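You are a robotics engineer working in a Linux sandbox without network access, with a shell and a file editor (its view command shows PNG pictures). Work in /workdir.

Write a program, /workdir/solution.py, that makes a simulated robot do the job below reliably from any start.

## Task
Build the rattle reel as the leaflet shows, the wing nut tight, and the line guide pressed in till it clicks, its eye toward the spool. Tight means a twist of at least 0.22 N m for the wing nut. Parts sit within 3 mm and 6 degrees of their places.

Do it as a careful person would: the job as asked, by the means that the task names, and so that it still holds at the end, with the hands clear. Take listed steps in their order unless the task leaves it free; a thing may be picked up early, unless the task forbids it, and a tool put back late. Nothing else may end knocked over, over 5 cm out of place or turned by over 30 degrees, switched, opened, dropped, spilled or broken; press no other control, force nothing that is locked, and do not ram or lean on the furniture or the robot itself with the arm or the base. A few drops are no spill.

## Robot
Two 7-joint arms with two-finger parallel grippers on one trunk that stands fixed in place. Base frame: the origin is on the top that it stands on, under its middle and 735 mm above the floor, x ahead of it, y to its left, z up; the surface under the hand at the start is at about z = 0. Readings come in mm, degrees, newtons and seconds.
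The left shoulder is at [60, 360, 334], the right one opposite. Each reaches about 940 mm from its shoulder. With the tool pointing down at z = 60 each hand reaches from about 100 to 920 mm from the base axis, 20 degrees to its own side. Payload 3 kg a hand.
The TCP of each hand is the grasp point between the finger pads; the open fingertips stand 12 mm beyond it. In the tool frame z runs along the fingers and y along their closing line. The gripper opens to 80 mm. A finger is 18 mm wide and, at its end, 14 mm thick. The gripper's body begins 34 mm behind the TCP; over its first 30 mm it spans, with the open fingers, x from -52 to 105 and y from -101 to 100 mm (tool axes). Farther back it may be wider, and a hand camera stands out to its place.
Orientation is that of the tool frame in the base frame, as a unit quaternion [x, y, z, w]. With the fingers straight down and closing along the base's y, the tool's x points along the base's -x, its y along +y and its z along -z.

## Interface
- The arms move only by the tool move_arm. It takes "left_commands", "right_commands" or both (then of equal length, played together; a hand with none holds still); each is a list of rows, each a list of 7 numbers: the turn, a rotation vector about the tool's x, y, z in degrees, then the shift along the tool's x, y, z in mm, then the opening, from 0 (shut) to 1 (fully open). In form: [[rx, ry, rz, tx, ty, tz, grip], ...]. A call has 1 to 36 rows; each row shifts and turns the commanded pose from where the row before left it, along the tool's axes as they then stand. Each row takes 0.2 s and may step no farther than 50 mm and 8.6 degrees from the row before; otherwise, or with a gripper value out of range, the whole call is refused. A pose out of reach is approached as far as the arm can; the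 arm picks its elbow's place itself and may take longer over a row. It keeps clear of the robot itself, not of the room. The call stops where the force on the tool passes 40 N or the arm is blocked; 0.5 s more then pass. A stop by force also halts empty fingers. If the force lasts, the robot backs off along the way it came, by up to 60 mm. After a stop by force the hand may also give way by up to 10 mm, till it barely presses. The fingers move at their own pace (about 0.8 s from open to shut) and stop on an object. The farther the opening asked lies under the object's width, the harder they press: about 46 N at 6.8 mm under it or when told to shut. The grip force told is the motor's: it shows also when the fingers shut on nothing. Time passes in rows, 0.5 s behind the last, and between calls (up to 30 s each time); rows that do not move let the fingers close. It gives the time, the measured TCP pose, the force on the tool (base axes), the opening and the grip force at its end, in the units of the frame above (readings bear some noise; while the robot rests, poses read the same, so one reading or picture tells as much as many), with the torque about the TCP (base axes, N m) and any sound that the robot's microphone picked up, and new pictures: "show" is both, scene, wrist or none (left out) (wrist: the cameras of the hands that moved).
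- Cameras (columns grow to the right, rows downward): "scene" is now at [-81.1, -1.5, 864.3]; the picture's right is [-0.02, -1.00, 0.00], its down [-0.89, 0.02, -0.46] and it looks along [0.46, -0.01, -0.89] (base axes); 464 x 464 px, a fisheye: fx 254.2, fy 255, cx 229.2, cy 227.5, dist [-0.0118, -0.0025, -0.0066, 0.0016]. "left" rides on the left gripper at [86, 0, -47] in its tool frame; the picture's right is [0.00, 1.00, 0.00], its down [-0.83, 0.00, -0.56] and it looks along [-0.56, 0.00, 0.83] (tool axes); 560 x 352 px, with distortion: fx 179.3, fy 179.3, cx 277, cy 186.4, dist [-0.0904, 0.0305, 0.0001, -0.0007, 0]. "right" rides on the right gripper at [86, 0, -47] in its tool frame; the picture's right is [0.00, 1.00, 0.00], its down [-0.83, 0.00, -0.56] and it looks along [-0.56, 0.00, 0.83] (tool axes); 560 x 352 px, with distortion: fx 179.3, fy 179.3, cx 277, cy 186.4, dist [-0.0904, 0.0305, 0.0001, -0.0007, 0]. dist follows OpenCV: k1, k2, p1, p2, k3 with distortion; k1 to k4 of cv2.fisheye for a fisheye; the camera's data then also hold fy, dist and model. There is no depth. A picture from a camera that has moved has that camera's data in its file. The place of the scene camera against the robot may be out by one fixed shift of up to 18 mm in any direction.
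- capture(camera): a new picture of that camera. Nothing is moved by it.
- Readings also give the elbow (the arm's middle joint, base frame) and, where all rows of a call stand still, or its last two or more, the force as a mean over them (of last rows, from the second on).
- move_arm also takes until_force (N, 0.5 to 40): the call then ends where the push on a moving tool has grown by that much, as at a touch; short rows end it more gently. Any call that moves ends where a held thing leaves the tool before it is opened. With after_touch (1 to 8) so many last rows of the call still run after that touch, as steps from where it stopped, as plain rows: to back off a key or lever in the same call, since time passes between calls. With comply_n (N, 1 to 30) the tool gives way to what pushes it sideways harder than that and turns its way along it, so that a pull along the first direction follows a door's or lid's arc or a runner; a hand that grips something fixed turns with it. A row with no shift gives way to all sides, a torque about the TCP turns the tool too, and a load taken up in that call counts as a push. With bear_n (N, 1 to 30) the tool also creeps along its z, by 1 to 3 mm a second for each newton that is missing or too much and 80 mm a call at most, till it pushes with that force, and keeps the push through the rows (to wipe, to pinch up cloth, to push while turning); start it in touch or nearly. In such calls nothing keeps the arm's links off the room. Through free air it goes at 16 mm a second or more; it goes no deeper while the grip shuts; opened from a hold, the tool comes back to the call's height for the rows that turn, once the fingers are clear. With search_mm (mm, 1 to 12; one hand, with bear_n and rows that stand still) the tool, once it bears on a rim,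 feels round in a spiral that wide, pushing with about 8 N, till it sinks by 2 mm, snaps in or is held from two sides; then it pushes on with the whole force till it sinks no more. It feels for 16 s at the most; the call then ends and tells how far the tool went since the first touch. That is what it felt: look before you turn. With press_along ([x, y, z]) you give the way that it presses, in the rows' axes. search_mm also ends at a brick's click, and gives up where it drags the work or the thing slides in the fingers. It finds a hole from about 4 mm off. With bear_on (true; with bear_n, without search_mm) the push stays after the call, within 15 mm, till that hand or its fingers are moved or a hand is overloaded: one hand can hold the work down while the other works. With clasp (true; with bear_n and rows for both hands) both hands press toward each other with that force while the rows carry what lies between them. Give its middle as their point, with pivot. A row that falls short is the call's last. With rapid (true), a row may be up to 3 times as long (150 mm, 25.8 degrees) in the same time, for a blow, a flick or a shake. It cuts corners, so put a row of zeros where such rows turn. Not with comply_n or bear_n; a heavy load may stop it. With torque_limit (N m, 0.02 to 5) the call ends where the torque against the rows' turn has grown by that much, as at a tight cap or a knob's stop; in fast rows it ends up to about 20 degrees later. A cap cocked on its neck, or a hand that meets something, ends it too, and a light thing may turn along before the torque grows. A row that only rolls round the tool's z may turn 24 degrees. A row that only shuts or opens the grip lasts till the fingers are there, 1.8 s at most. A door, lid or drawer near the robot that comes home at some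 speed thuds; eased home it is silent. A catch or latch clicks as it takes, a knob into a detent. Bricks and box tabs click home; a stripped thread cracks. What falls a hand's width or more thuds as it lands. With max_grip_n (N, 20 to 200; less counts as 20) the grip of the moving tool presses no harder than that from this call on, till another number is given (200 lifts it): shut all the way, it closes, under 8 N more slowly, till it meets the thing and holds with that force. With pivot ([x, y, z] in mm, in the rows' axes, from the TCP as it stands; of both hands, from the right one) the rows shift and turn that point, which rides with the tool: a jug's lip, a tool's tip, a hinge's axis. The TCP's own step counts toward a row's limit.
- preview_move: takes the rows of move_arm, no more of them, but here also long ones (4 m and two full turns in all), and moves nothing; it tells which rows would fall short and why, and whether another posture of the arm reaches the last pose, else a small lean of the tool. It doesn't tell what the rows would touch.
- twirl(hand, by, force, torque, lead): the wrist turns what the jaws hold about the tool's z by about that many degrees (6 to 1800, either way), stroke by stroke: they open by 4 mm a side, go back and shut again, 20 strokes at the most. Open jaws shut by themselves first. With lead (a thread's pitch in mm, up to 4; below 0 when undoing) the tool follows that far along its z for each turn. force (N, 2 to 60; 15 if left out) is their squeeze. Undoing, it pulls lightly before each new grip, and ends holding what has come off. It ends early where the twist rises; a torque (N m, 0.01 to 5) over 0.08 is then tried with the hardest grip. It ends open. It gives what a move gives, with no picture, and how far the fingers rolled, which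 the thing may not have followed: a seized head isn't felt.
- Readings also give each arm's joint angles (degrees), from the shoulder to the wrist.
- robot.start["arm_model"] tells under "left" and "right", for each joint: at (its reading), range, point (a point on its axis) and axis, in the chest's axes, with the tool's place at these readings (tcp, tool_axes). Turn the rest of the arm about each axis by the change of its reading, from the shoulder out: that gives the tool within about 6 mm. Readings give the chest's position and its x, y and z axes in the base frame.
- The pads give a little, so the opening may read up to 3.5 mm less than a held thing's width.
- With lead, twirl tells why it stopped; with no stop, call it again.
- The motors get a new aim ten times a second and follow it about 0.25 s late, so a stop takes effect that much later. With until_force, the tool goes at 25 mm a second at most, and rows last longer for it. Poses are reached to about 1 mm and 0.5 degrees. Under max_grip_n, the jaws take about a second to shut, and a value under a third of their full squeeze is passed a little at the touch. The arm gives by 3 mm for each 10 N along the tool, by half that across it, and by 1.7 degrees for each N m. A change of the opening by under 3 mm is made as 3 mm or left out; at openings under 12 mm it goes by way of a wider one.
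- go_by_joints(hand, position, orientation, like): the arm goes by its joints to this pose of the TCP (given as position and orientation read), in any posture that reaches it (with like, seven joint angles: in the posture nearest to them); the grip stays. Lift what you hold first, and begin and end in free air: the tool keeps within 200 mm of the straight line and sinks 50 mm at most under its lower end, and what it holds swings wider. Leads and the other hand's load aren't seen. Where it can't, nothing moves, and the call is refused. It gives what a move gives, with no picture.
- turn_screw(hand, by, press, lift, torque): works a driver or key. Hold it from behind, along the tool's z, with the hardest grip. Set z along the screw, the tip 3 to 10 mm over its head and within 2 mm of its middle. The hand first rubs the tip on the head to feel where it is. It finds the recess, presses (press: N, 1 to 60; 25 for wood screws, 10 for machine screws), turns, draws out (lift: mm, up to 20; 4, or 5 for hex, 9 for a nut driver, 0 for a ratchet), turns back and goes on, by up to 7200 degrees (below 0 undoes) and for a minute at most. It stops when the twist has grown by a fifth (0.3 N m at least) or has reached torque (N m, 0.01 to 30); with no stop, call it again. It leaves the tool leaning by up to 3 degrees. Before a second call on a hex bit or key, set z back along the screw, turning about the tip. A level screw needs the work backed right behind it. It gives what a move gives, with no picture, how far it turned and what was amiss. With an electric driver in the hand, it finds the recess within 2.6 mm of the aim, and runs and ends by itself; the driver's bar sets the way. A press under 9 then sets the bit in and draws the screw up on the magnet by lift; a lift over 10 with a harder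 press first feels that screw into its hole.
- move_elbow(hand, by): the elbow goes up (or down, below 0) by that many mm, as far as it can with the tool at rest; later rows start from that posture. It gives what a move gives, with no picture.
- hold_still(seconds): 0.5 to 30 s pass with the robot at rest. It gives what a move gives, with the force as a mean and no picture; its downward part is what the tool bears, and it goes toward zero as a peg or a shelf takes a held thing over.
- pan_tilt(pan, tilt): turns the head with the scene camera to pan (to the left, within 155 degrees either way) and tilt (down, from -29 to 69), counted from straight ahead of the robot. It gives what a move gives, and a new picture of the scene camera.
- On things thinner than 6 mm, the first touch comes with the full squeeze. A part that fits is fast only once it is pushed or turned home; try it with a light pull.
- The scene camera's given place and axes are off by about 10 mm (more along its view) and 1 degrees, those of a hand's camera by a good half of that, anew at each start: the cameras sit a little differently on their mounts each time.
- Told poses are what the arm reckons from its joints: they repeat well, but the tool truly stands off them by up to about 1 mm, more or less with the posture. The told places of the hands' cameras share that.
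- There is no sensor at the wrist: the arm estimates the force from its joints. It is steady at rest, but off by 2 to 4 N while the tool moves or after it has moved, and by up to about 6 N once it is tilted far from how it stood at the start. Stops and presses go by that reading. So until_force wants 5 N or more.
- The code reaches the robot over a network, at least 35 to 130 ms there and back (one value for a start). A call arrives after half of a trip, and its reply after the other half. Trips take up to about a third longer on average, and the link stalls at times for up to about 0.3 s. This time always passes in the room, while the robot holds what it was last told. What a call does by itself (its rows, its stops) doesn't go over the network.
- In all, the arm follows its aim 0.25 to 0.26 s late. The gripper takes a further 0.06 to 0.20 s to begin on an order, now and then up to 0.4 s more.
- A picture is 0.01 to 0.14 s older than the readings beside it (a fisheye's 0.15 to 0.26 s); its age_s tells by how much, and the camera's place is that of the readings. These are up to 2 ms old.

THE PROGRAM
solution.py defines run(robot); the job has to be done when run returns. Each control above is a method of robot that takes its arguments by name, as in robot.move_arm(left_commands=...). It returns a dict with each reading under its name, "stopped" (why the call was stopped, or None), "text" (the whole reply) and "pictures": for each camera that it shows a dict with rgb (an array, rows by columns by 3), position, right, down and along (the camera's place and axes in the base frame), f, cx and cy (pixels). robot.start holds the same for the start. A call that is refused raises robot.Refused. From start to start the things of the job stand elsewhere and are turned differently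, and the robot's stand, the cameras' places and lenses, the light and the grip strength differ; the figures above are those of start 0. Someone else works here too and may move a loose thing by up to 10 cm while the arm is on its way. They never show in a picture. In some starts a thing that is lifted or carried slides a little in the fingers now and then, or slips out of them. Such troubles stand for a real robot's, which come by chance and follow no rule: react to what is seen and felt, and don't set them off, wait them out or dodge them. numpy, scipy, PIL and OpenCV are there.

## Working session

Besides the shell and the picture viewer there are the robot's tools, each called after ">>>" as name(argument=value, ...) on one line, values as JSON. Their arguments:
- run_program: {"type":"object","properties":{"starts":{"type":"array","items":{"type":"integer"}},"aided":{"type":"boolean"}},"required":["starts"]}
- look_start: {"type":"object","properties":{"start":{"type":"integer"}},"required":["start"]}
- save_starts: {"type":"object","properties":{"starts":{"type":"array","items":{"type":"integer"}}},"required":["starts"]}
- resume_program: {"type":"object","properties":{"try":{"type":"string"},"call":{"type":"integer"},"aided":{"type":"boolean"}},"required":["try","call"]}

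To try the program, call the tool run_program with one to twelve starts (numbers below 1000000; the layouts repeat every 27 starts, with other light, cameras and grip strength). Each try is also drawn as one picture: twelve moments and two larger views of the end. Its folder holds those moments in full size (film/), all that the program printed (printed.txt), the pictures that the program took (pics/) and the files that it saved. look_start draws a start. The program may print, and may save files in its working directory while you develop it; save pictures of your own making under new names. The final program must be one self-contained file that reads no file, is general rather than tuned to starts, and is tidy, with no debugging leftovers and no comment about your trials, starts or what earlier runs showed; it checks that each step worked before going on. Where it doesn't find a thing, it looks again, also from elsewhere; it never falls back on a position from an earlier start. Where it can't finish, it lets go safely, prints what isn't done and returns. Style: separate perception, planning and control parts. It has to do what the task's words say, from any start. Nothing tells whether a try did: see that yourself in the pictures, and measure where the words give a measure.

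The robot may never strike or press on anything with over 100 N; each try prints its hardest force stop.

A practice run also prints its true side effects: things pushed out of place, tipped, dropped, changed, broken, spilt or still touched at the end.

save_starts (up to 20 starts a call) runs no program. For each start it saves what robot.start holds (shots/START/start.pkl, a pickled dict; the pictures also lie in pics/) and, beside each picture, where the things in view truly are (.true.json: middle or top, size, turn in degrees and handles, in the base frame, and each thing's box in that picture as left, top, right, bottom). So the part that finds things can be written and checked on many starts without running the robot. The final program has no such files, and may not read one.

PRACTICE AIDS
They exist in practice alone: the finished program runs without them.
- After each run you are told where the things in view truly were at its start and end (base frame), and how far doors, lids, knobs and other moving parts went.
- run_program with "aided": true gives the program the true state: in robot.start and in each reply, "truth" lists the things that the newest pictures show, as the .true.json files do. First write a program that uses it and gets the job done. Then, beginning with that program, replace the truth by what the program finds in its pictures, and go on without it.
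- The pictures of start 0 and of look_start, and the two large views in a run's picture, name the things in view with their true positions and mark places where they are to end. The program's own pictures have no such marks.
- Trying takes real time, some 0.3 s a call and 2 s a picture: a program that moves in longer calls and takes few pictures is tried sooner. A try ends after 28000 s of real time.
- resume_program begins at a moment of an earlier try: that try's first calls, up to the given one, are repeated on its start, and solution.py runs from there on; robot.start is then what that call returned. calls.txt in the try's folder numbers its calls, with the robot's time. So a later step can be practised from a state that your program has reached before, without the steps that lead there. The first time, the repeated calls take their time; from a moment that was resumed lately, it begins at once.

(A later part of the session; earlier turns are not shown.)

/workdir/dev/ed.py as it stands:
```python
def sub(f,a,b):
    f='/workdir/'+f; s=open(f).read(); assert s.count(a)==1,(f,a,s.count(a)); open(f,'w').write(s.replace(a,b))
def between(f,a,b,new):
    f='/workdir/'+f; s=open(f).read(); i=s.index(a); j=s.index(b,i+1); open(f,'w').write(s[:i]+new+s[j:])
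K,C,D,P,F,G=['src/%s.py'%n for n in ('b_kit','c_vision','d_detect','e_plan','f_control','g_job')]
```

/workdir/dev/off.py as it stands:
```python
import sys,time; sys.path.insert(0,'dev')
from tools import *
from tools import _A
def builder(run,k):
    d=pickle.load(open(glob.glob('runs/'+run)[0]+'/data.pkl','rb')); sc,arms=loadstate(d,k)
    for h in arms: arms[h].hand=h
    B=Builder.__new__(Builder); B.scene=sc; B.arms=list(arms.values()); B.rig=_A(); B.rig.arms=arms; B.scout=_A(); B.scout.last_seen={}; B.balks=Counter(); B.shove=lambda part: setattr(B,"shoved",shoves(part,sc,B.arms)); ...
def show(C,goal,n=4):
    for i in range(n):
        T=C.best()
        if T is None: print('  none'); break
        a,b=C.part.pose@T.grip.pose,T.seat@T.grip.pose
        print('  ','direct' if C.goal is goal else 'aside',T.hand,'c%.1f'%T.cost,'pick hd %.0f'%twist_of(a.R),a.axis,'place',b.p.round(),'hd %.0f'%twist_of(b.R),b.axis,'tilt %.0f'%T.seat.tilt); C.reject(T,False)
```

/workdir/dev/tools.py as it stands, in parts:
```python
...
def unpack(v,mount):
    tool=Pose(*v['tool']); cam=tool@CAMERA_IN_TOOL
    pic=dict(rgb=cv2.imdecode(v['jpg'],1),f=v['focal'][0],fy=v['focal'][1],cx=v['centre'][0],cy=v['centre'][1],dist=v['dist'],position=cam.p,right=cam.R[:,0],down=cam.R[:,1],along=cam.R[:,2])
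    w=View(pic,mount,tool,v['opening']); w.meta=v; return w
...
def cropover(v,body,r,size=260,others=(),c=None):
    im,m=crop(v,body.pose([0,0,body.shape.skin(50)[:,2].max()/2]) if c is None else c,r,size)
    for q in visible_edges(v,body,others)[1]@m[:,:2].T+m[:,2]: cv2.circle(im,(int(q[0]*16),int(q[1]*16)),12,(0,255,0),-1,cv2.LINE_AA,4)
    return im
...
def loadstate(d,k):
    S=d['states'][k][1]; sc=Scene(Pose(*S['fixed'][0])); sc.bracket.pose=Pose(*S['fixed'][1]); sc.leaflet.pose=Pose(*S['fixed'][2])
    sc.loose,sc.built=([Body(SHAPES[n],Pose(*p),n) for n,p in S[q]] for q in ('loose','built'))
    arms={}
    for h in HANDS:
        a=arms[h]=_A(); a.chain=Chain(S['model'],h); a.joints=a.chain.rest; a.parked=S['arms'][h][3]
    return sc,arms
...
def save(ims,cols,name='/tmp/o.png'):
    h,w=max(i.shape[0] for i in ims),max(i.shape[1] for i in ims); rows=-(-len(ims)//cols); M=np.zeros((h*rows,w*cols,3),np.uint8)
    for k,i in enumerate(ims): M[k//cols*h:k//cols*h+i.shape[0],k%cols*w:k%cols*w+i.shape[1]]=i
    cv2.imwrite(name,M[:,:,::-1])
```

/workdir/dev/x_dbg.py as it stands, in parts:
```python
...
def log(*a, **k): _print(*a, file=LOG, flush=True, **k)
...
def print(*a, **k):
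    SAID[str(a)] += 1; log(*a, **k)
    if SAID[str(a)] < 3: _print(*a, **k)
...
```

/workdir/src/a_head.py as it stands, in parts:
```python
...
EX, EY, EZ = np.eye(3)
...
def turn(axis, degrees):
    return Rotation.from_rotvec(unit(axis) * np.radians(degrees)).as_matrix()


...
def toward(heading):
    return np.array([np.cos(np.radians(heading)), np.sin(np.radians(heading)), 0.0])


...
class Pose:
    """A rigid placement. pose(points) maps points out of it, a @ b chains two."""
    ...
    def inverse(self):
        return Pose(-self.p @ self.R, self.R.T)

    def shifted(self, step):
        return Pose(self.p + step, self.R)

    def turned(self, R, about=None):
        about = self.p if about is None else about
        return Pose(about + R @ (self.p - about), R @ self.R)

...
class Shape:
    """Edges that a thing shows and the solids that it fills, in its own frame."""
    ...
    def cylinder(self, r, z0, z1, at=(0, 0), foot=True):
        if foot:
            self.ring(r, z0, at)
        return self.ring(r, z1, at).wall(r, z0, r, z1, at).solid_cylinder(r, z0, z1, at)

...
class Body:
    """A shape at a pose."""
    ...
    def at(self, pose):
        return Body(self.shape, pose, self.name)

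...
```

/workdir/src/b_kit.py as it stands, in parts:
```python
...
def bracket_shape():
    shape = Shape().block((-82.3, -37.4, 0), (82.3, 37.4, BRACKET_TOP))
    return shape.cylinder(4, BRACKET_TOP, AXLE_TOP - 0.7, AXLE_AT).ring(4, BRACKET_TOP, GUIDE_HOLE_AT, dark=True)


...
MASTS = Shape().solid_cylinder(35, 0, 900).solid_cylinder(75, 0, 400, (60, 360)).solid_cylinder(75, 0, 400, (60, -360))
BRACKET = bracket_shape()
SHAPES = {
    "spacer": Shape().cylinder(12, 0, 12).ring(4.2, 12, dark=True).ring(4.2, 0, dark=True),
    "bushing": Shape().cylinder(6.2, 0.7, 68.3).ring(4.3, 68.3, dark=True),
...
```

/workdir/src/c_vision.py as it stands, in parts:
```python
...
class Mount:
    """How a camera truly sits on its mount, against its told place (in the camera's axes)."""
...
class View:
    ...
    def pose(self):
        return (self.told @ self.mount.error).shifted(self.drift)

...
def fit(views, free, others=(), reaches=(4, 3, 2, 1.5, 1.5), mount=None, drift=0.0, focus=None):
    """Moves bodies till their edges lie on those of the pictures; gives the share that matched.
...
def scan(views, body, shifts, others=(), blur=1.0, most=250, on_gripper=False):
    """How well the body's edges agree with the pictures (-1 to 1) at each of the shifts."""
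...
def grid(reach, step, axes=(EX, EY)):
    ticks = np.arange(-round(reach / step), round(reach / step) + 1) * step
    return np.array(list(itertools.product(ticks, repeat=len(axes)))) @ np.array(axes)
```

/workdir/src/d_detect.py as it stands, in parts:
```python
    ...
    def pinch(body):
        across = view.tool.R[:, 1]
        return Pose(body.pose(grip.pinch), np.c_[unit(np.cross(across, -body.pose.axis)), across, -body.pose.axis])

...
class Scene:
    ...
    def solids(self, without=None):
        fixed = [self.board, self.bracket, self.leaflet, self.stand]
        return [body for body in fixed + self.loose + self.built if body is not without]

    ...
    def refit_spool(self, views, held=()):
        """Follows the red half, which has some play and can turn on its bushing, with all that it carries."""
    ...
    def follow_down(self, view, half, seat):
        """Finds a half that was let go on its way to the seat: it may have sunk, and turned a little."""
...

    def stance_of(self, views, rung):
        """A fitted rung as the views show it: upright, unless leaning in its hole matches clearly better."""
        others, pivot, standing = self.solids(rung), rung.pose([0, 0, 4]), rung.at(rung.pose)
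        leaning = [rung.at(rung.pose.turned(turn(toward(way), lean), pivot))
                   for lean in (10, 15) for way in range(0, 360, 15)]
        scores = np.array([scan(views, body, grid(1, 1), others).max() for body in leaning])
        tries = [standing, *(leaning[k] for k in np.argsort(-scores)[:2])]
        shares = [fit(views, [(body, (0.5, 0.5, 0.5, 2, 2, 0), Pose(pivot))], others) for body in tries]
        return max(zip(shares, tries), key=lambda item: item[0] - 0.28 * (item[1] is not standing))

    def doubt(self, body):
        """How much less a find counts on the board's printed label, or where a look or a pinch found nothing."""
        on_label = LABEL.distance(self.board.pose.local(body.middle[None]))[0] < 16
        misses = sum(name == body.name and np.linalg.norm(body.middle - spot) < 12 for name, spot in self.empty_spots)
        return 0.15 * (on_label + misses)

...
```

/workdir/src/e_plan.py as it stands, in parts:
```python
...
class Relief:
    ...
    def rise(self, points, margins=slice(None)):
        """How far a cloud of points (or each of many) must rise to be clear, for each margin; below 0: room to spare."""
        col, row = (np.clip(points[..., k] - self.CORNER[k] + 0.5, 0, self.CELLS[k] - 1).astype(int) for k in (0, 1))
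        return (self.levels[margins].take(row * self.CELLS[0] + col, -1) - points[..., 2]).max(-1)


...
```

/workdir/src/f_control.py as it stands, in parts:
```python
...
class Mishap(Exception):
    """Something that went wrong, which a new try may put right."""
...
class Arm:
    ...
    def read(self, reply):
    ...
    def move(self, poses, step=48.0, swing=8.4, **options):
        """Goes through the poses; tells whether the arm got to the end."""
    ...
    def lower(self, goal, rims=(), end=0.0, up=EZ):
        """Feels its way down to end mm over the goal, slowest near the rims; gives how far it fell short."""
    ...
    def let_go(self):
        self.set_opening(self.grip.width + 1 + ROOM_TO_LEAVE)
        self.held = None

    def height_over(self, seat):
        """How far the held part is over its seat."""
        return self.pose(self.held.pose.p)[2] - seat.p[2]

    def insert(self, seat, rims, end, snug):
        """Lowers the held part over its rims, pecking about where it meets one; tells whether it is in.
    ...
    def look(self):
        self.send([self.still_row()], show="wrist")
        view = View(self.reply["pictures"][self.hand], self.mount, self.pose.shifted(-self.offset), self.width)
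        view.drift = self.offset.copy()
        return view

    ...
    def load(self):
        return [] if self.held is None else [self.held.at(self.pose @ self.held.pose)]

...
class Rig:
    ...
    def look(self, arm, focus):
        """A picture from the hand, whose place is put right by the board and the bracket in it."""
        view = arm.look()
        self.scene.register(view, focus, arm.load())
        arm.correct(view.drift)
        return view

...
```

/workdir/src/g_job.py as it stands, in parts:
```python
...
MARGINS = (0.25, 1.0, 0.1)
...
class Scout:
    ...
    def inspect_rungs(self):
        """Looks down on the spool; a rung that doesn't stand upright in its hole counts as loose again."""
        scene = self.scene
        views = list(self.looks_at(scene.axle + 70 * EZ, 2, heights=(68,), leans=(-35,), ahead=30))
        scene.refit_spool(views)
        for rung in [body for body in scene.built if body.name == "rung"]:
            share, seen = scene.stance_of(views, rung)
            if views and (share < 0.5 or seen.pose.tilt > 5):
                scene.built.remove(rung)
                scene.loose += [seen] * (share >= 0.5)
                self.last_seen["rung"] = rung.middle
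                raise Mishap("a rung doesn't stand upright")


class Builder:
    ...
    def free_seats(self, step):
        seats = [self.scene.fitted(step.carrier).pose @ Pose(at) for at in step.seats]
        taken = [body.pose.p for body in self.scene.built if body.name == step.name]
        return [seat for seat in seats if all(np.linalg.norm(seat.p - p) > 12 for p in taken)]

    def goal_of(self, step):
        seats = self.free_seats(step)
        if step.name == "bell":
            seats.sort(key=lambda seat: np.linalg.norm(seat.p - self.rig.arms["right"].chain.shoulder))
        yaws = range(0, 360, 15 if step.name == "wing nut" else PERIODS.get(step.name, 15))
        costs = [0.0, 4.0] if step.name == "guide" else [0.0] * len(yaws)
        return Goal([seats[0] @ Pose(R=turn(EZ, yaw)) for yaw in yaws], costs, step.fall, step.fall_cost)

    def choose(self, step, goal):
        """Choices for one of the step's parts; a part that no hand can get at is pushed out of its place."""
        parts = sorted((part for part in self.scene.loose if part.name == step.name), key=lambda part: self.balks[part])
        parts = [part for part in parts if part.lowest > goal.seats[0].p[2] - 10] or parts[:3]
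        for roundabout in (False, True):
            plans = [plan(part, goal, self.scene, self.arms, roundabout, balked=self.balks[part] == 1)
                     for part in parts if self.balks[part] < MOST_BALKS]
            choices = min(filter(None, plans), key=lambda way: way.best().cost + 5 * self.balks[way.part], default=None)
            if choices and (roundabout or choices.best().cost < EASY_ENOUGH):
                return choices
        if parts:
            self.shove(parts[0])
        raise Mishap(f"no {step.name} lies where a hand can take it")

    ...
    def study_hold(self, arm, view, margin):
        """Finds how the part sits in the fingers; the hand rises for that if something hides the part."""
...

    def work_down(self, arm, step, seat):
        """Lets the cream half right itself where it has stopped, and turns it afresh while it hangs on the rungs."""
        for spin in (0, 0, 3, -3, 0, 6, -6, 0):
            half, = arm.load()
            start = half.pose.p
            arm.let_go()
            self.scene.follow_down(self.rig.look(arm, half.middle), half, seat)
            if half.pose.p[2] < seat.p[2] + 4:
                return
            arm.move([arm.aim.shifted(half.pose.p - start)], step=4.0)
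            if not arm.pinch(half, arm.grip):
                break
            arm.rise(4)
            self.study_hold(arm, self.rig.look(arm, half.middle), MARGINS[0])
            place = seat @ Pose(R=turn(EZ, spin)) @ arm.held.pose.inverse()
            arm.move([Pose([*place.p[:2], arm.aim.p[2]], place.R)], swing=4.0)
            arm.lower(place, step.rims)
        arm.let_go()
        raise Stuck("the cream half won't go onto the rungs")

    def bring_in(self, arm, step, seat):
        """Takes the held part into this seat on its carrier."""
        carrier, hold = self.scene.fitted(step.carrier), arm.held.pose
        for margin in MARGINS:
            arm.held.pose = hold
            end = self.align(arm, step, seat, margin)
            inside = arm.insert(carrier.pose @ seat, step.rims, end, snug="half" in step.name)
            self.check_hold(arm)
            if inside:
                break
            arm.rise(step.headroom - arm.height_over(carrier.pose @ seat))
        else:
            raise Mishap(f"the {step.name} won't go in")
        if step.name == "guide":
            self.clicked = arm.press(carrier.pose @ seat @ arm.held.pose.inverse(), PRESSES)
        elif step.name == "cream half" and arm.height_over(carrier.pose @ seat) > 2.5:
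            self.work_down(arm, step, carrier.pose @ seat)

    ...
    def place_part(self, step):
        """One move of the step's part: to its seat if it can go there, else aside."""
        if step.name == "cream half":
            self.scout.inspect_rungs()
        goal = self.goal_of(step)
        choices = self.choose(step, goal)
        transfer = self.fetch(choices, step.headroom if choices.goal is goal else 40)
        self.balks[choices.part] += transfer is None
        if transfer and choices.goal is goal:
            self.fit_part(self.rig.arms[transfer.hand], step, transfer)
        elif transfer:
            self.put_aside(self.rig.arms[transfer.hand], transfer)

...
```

>>> resume_program(try="069_start361", call=322, aided=true)

```text
start 361: the program ran to its end; ended at 763 s after 179 calls; force stops 0; side effects: none; picture: runs/072_start361/film.png
truly, at the start (base frame, mm): spool spacer middle [629.0, -215.0, 6.0], turned -51.0 degrees; spool bushing middle [377.0, -111.0, 47.0], turned -45.0 degrees; red spool half middle [76.0, -115.0, 34.0], turned -158.0 degrees; cream spool half middle [194.0, 84.0, 24.0], turned 134.0 degrees; reel bell middle [332.0, -368.0, 21.0], turned -73.0 degrees; reel bell middle [438.0, -464.0, 9.0], turned 98.0 degrees; reel bell middle [504.0, -428.0, 9.0], turned 10.0 degrees; spool rung middle [451.0, -249.0, 42.0], turned -45.0 degrees; spool rung middle [487.0, -284.0, 42.0], turned -45.0 degrees; spool rung middle [522.0, -320.0, 42.0], turned -45.0 degrees; spool rung middle [490.0, -210.0, 42.0], turned -45.0 degrees; spool rung middle [525.0, -245.0, 42.0], turned -45.0 degrees; spool rung middle [561.0, -281.0, 42.0], turned -45.0 degrees; drag washer middle [419.0, -153.0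, 22.0], turned -45.0 degrees; wing nut middle [137.0, -202.0, 10.0], turned -28.0 degrees; line guide middle [430.0, -411.0, 49.0], turned -45.0 degrees
truly, at the end (base frame, mm): spool bushing middle [304.0, -216.0, 78.0], turned -40.0 degrees; red spool half middle [303.0, -216.0, 65.0], turned 50.0 degrees; cream spool half middle [194.0, 84.0, 24.0], turned 134.0 degrees; reel bell middle [283.0, -224.0, 64.0], turned 6.0 degrees; reel bell middle [320.0, -231.0, 64.0], turned 92.0 degrees; reel bell middle [306.0, -195.0, 64.0], turned 92.0 degrees; spool rung middle [310.0, -249.0, 73.0], turned -58.0 degrees; spool rung middle [266.0, -210.0, 73.0], turned -56.0 degrees; spool rung middle [331.0, -189.0, 73.0], turned -92.0 degrees; spool rung middle [289.0, -185.0, 73.0], turned -95.0 degrees; spool rung middle [279.0, -240.0, 73.0], turned -168.0 degrees; drag washer middle [419.0, -153.0, 22.0], turned -45.0 degrees; wing nut middle [137.0, -202.0, 10.0], turned -28.0 degrees; reel leaflet middle [500.0, 13.0, 133.0], turned -45.0 degrees
0 [0, 0, 0, 0, 0, 0]
1 [12, 0, 0, 0, 10, 0]
2 [14, 0, 8, 0, 0, 17]
3 [13, 10, 14, 12, 12, 0]
4 [17, 0, 0, 9, 13, 15]
END call 501 t 763 short 0 6
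```

```bash
cd /workdir; nproc; cat > dev/t.py <<'E'
from off import *
import re
out=[]
for f in sorted(glob.glob('runs/0[567]*/data.pkl')):
    run=f.split('/')[1]
    if int(run[:3])<57: continue
    d=pickle.load(open(f,'rb')); L=open(f'runs/{run}/log.txt').read()
    keys=[k for k in d['states'] if str(k).startswith('i')]+['c'+c for c in re.findall(r'12 place_part cream half call (\d+)',L)]
    for k in keys:
        n0,S=d['states'][k]; vs=[v for v in d['views'] if v['n']>n0][:2]
        if len(vs)<2 or not vs[0]['truth'] or any(abs(v['tool'][0][2]-150)>6 or np.linalg.norm(v['tool'][0][:2]-[304,-215])>40 for v in vs): continue
        out.append((run,k,S,vs))
print(len(out)); pickle.dump(out,open('dev/stance2.pkl','wb'))
E
python3 -c "import sys,os;sys.path.insert(0,'dev');exec(open('dev/t.py').read())"
```

```text
2
98
```

```bash
cd /workdir; cat > dev/t.py <<'E'
from off import *
import multiprocessing as mp
D=pickle.load(open('dev/stance2.pkl','rb'))
HEAD=Shape().cylinder(4.95,47,50.8,foot=False)
def mk(v):
    m=Mount(); m.error=Pose(*v['mount']); m.board_colour=v['board_colour']; w=unpack(v,m); w.drift=v['drift']; return w
def one(e):
    run,k,S,vs=e; sc,_=loadstate({'states':{0:(0,S)}},0); views=[mk(v) for v in vs]; sc.refit_spool(views); out=[]
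    T=[t for v in vs for t in v['truth'] if t['name']=='spool rung']
    for rung in [b for b in sc.built if b.name=='rung']:
        t=min(T,key=lambda t:np.linalg.norm(np.array(t['centre'])-rung.middle)); others=sc.solids(rung); pivot=rung.pose([0,0,4])
        H=[(0,0)]+[(l,w) for l in (5,8,11,14,17) for w in range(0,360,180//l+3)]
        res=[]
        for l,w in H:
            P=rung.pose.turned(turn(toward(w),l),pivot); sh=grid(1,0.5)
            a=scan(views,rung.at(P),sh,others); b=scan(views,Body(HEAD,P),sh,others); j=(a+b).argmax(); res.append((l,w,a[j],b[j]))
        out.append((run,k,S.get('ahead',30),min(t['tilt'],180-t['tilt']),np.array(res),sc.stance_of(views,rung)[1].pose.tilt))
    return out
t0=time.time()
with mp.get_context('fork').Pool(2) as p: R=sum(p.map(one,D),[])
pickle.dump(R,open('/tmp/R.pkl','wb')); print(len(R),time.time()-t0)
E
OMP_NUM_THREADS=1 OPENBLAS_NUM_THREADS=1 timeout 560 python3 -c "import sys,os;sys.path.insert(0,'dev');exec(open('dev/t.py').read())"
```

```text
588 349.70173597335815
```

```bash
cd /workdir; python3 - <<'E'
import pickle,numpy as np
R=pickle.load(open('/tmp/R.pkl','rb'))
for ah in (30,-15):
    X=[r for r in R if r[2]==ah]; tilt=np.array([r[3] for r in X]); old=np.array([r[5] for r in X])
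    print('ahead',ah,len(X),'leaning',(tilt>6).sum(),'mid',((tilt>2)&(tilt<=6)).sum(),'old: missed',((tilt>6)&(old<=5)).sum(),'false',((tilt<=2)&(old>5)).sum())
    for wa,wb in ((1,0),(0,1),(.5,.5),(.3,.7)):
        g=[]
        for r in X:
            s=wa*r[4][:,2]+wb*r[4][:,3]; g.append(s[r[4][:,0]>=8].max()-s[0])
        g=np.array(g); print('  ',wa,wb,'upright top',np.sort(g[tilt<=2])[-5:].round(2),'leaning low',np.sort(g[tilt>6])[:5].round(2))
        if wa==.5:
            s0=np.array([wa*r[4][0,2]+wb*r[4][0,3] for r in X]); sb=s0+g
            print('      upright own score min',np.sort(s0[tilt<=2])[:4].round(2),'leaning: upright score max',np.sort(s0[tilt>6])[-4:].round(2),'best score min',np.sort(sb[tilt>6])[:4].round(2))
            e=[abs(r[4][(wa*r[4][:,2]+wb*r[4][:,3]).argmax(),0]-r[3]) for r in X if r[3]>6]; print('      tilt err',np.percentile(e,[50,90,100]))
E
```

```text
ahead 30 498 leaning 46 mid 0 old: missed 9 false 0
   1 0 upright top [0.07 0.08 0.09 0.14 0.15] leaning low [0.04 0.06 0.1  0.11 0.28]
   0 1 upright top [-0.15 -0.    0.11  0.16  0.71] leaning low [-0.45  0.25  0.36  0.44  0.46]
   0.5 0.5 upright top [-0.1  -0.05  0.04  0.06  0.4 ] leaning low [-0.21  0.18  0.23  0.33  0.36]
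      upright own score min [0.02 0.36 0.38 0.39] leaning: upright score max [0.35 0.37 0.39 0.55] best score min [0.3  0.34 0.44 0.53]
      tilt err [ 1.  3. 12.]
   0.3 0.7 upright top [-0.14 -0.03  0.08  0.08  0.52] leaning low [-0.31  0.21  0.28  0.39  0.43]
ahead -15 90 leaning 42 mid 0 old: missed 8 false 1
   1 0 upright top [-0.06 -0.06  0.1   0.11  0.34] leaning low [0.07 0.09 0.1  0.11 0.13]
   0 1 upright top [-0.09 -0.08 -0.05  0.08  0.17] leaning low [0.18 0.26 0.26 0.28 0.28]
   0.5 0.5 upright top [-0.13 -0.1  -0.03  0.09  0.22] leaning low [0.13 0.16 0.16 0.18 0.21]
      upright own score min [0.05 0.14 0.42 0.53] leaning: upright score max [0.5  0.54 0.55 0.55] best score min [0.38 0.46 0.5  0.54]
      tilt err [1. 2. 3.]
   0.3 0.7 upright top [-0.14 -0.1  -0.06  0.08  0.18] leaning low [0.15 0.2  0.21 0.21 0.24]
```

```bash
cd /workdir; cat > dev/t.py <<'E'
from off import *
R=pickle.load(open('/tmp/R.pkl','rb')); D={(e[0],e[1]):e for e in pickle.load(open('dev/stance2.pkl','rb'))}
def mk(v):
    m=Mount(); m.error=Pose(*v['mount']); m.board_colour=v['board_colour']; w=unpack(v,m); w.drift=v['drift']; return w
ims=[]
for i,r in enumerate(R):
    s=.4*r[4][:,2]+.6*r[4][:,3]; g=s[r[4][:,0]>=8].max()-s[0]
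    if (r[3]<=2 and g>0.03) or (r[3]>6 and g<0.16):
        print(r[:4],i%6,round(g,2),r[4][0],r[4][s.argmax()])
        run,k,S,vs=D[r[:2]]; sc,_=loadstate({'states':{0:(0,S)}},0); views=[mk(v) for v in vs]; sc.refit_spool(views)
        rung=[b for b in sc.built if b.name=='rung'][i%6]
        ims+=[cropover(v,rung,70,300,sc.solids(rung),c=sc.axle+60*EZ) for v in views]
save(ims,4)
E
python3 -c "import sys,os;sys.path.insert(0,'dev');exec(open('dev/t.py').read())"
```

```text
('064_start317', 'c395', 30, 0) 2 0.07 [0.   0.   0.47 0.26] [ 11.   114.     0.47   0.37]
('064_start318', 'c391', 30, 0) 2 0.06 [0.   0.   0.52 0.25] [ 11.   114.     0.47   0.38]
('070_start345', 'i461', -15, 14) 5 0.14 [0.   0.   0.67 0.33] [ 14.   285.     0.76   0.51]
('071_start362', 'i566', -15, 0) 3 0.2 [0.   0.   0.11 0.  ] [  5.   156.     0.45   0.19]
('072_start361', 'i330', -15, 0) 0 0.09 [0.   0.   0.14 0.14] [ 14.   180.     0.24   0.22]
('072_start361', 'i442', 30, 12) 3 -0.26 [0.   0.   0.32 0.79] [0.   0.   0.32 0.79]
('072_start361', 'i442', 30, 0) 5 0.46 [ 0.    0.    0.06 -0.01] [ 14.   255.     0.15   0.7 ]
```

View /tmp/o.png

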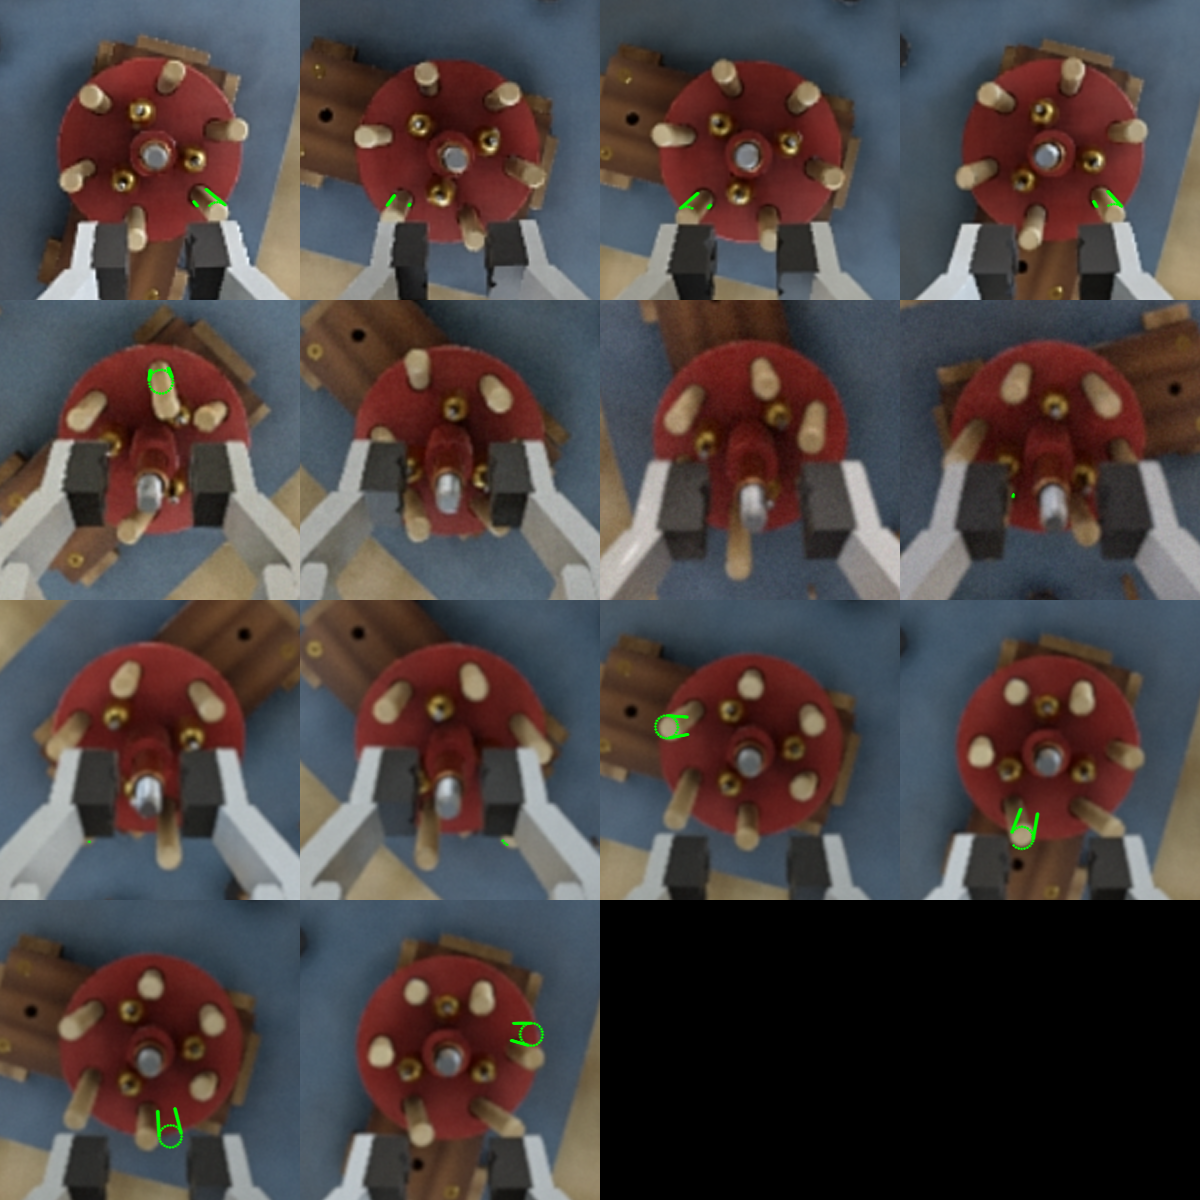

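```bash
cd /workdir; cp -r src dev/src_bak10; python3 - <<'E'
import sys; sys.path.insert(0,'dev')
from ed import *
between(D,"    def stance_of(","    def doubt(",'''    def stance_of(self, views, rung):
        """How well the views show a fitted rung, and the rung as they show it: upright, or leaning in its hole.

        Seen from above, a lean away from the axle shows only in where the rung's head is.
        """
        others, pivot, shifts = self.solids(rung), rung.pose([0, 0, 4]), grid(1, 0.5)
        poses = [rung.pose] + [rung.pose.turned(turn(toward(way), lean), pivot)
                               for lean in (8, 11, 14, 17) for way in range(0, 360, 180 // lean + 3)]
        scores = np.array([(0.4 * scan(views, rung.at(pose), shifts, others) +
                            0.6 * scan(views, Body(RUNG_HEAD, pose), shifts, others)).max() for pose in poses])
        scores[0] += 0.12
        seen, tip = rung.at(poses[scores.argmax()]), 2.0 * (scores.argmax() > 0)
        return fit(views, [(seen, (0.5, 0.5, 0.5, tip, tip, 0), Pose(pivot))], others), seen

''')
sub(K,"BRACKET = bracket_shape()\n","BRACKET = bracket_shape()\nRUNG_HEAD = Shape().cylinder(4.95, 47, 50.8, foot=False)\n")
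sub(G,"scene.axle + 70 * EZ, 2, heights=(68,), leans=(-35,), ahead=30)","scene.axle + 70 * EZ, 3, heights=(68,), leans=(-35,), ahead=38)")
sub(G,"seen.pose.tilt > 5)","seen.pose.tilt > 4)")
between(G,"    def work_down(","    def bring_in(",'''    def work_down(self, arm, step, seat):
        """Lets the cream half right itself where it has stopped, and turns it afresh while it hangs on the rungs.

        If it won't go down, it is taken off again, so that the rungs can be looked at.
        """
        for spin in (0, 0, 3, -3, 0):
            half, = arm.load()
            start = half.pose.p
            arm.let_go()
            self.scene.follow_down(self.rig.look(arm, half.middle), half, seat)
            if half.pose.p[2] < seat.p[2] + 4:
                return
            arm.move([arm.aim.shifted(half.pose.p - start)], step=4.0)
            if not arm.pinch(half, arm.grip):
                self.scene.loose.append(half)
                break
            arm.rise(4)
            self.study_hold(arm, self.rig.look(arm, half.middle), MARGINS[0])
            place = seat @ Pose(R=turn(EZ, spin)) @ arm.held.pose.inverse()
            arm.move([Pose([*place.p[:2], arm.aim.p[2]], place.R)], swing=4.0)
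            arm.lower(place, step.rims)
        else:
            if arm.height_over(seat) < 2.5:
                return
        arm.rise(step.headroom)
        raise Mishap("the cream half won't go onto the rungs")

''')
sub(G,'''        if step.name == "cream half":
            self.scout.inspect_rungs()
        goal = self.goal_of(step)
''','''        if step.name == "cream half" and not self.hanging_parts(step):
            self.scout.inspect_rungs()
        goal = self.goal_of(step)
''')
sub(G,'''        parts = sorted((part for part in self.scene.loose if part.name == step.name), key=lambda part: self.balks[part])
        parts = [part for part in parts if part.lowest > goal.seats[0].p[2] - 10] or parts[:3]
''','''        parts = sorted((part for part in self.scene.loose if part.name == step.name), key=lambda part: self.balks[part])
        parts = self.hanging_parts(step) or parts[:3]
''')
sub(G,'''    def choose(self, step, goal):''','''    def hanging_parts(self, step):
        """The step's loose parts that are up on the spool or the axle, where they are in the way."""
        level = self.free_seats(step)[0].p[2] - 10
        return [part for part in self.scene.loose if part.name == step.name and part.lowest > level]

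    def choose(self, step, goal):''')
E
grep -n "hanging_parts" src/*.py
```

```text
src/g_job.py:203:    def hanging_parts(self, step):
src/g_job.py:211:        parts = self.hanging_parts(step) or parts[:3]
src/g_job.py:399:        if step.name == "cream half" and not self.hanging_parts(step):
```

```bash
cd /workdir; ls; ls dev | head -100; wc -l src/*.py; cat dev/build.sh; cat dev/resume.py
```

```text
__pycache__
dev
pics
runs
shots
solution.py
src
start0
_last.py
_resume.py
ba.py
base0.py
build.sh
cal.pkl
e1.py
ed.py
heldstat.py
lv.py
m1.py
m2.py
m3.py
o1.txt
o2.txt
off.py
pv.py
reach.pkl
rec.py
resume.py
scene0.pkl
scene12.pkl
scene2.pkl
scene21.pkl
scene23.pkl
scene24.pkl
scene3.pkl
scene7.pkl
scene8.pkl
scene9.pkl
solution_067.py
src_bak1
src_bak10
src_bak2
src_bak3
src_bak4
src_bak5
src_bak6
src_bak7
src_bak8
src_bak9
stance.pkl
stance2.pkl
t.py
t1.py
t2.py
t3.py
t_board.py
t_cal.py
t_cover.py
t_drop.py
t_find.py
t_hand.py
t_hand2.py
t_j4.py
t_plan.py
t_shows.py
t_top.py
tools.py
unused.py
up.py
x_data.py
x_dbg.py
x_drop.py
x_e.py
x_f.py
x_hand.py
x_l3.py
x_last.py
x_lean.py
x_near.py
x_near2.py
x_probe.py
x_reach.py
   278 src/a_head.py
   176 src/b_kit.py
   257 src/c_vision.py
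   426 src/d_detect.py
   588 src/e_plan.py
   343 src/f_control.py
   532 src/g_job.py
  2600 total
#!/bin/bash
# build.sh [extra files]: concatenates the sources into solution.py
cd /workdir; cat src/*.py "$@" > solution.py; python3 -m py_compile solution.py && wc -l solution.py
import pickle,sys,glob,zlib,base64,os
r=sorted(glob.glob('/workdir/runs/'+sys.argv[1]+'*'))[0]; k=sys.argv[2]; k=int(k) if k.isdigit() else k
n,S=pickle.load(open(r+'/data.pkl','rb'))['states'][k]
open('/workdir/dev/_resume.py','w').write('RESUME=%r\nBASE=%d\n'%(base64.b64encode(zlib.compress(pickle.dumps((k,S)))),n))
os.system('/workdir/dev/build.sh dev/rec.py dev/x_dbg.py dev/_resume.py '+' '.join(sys.argv[3:]))
print(os.path.basename(r),'call',n)
```

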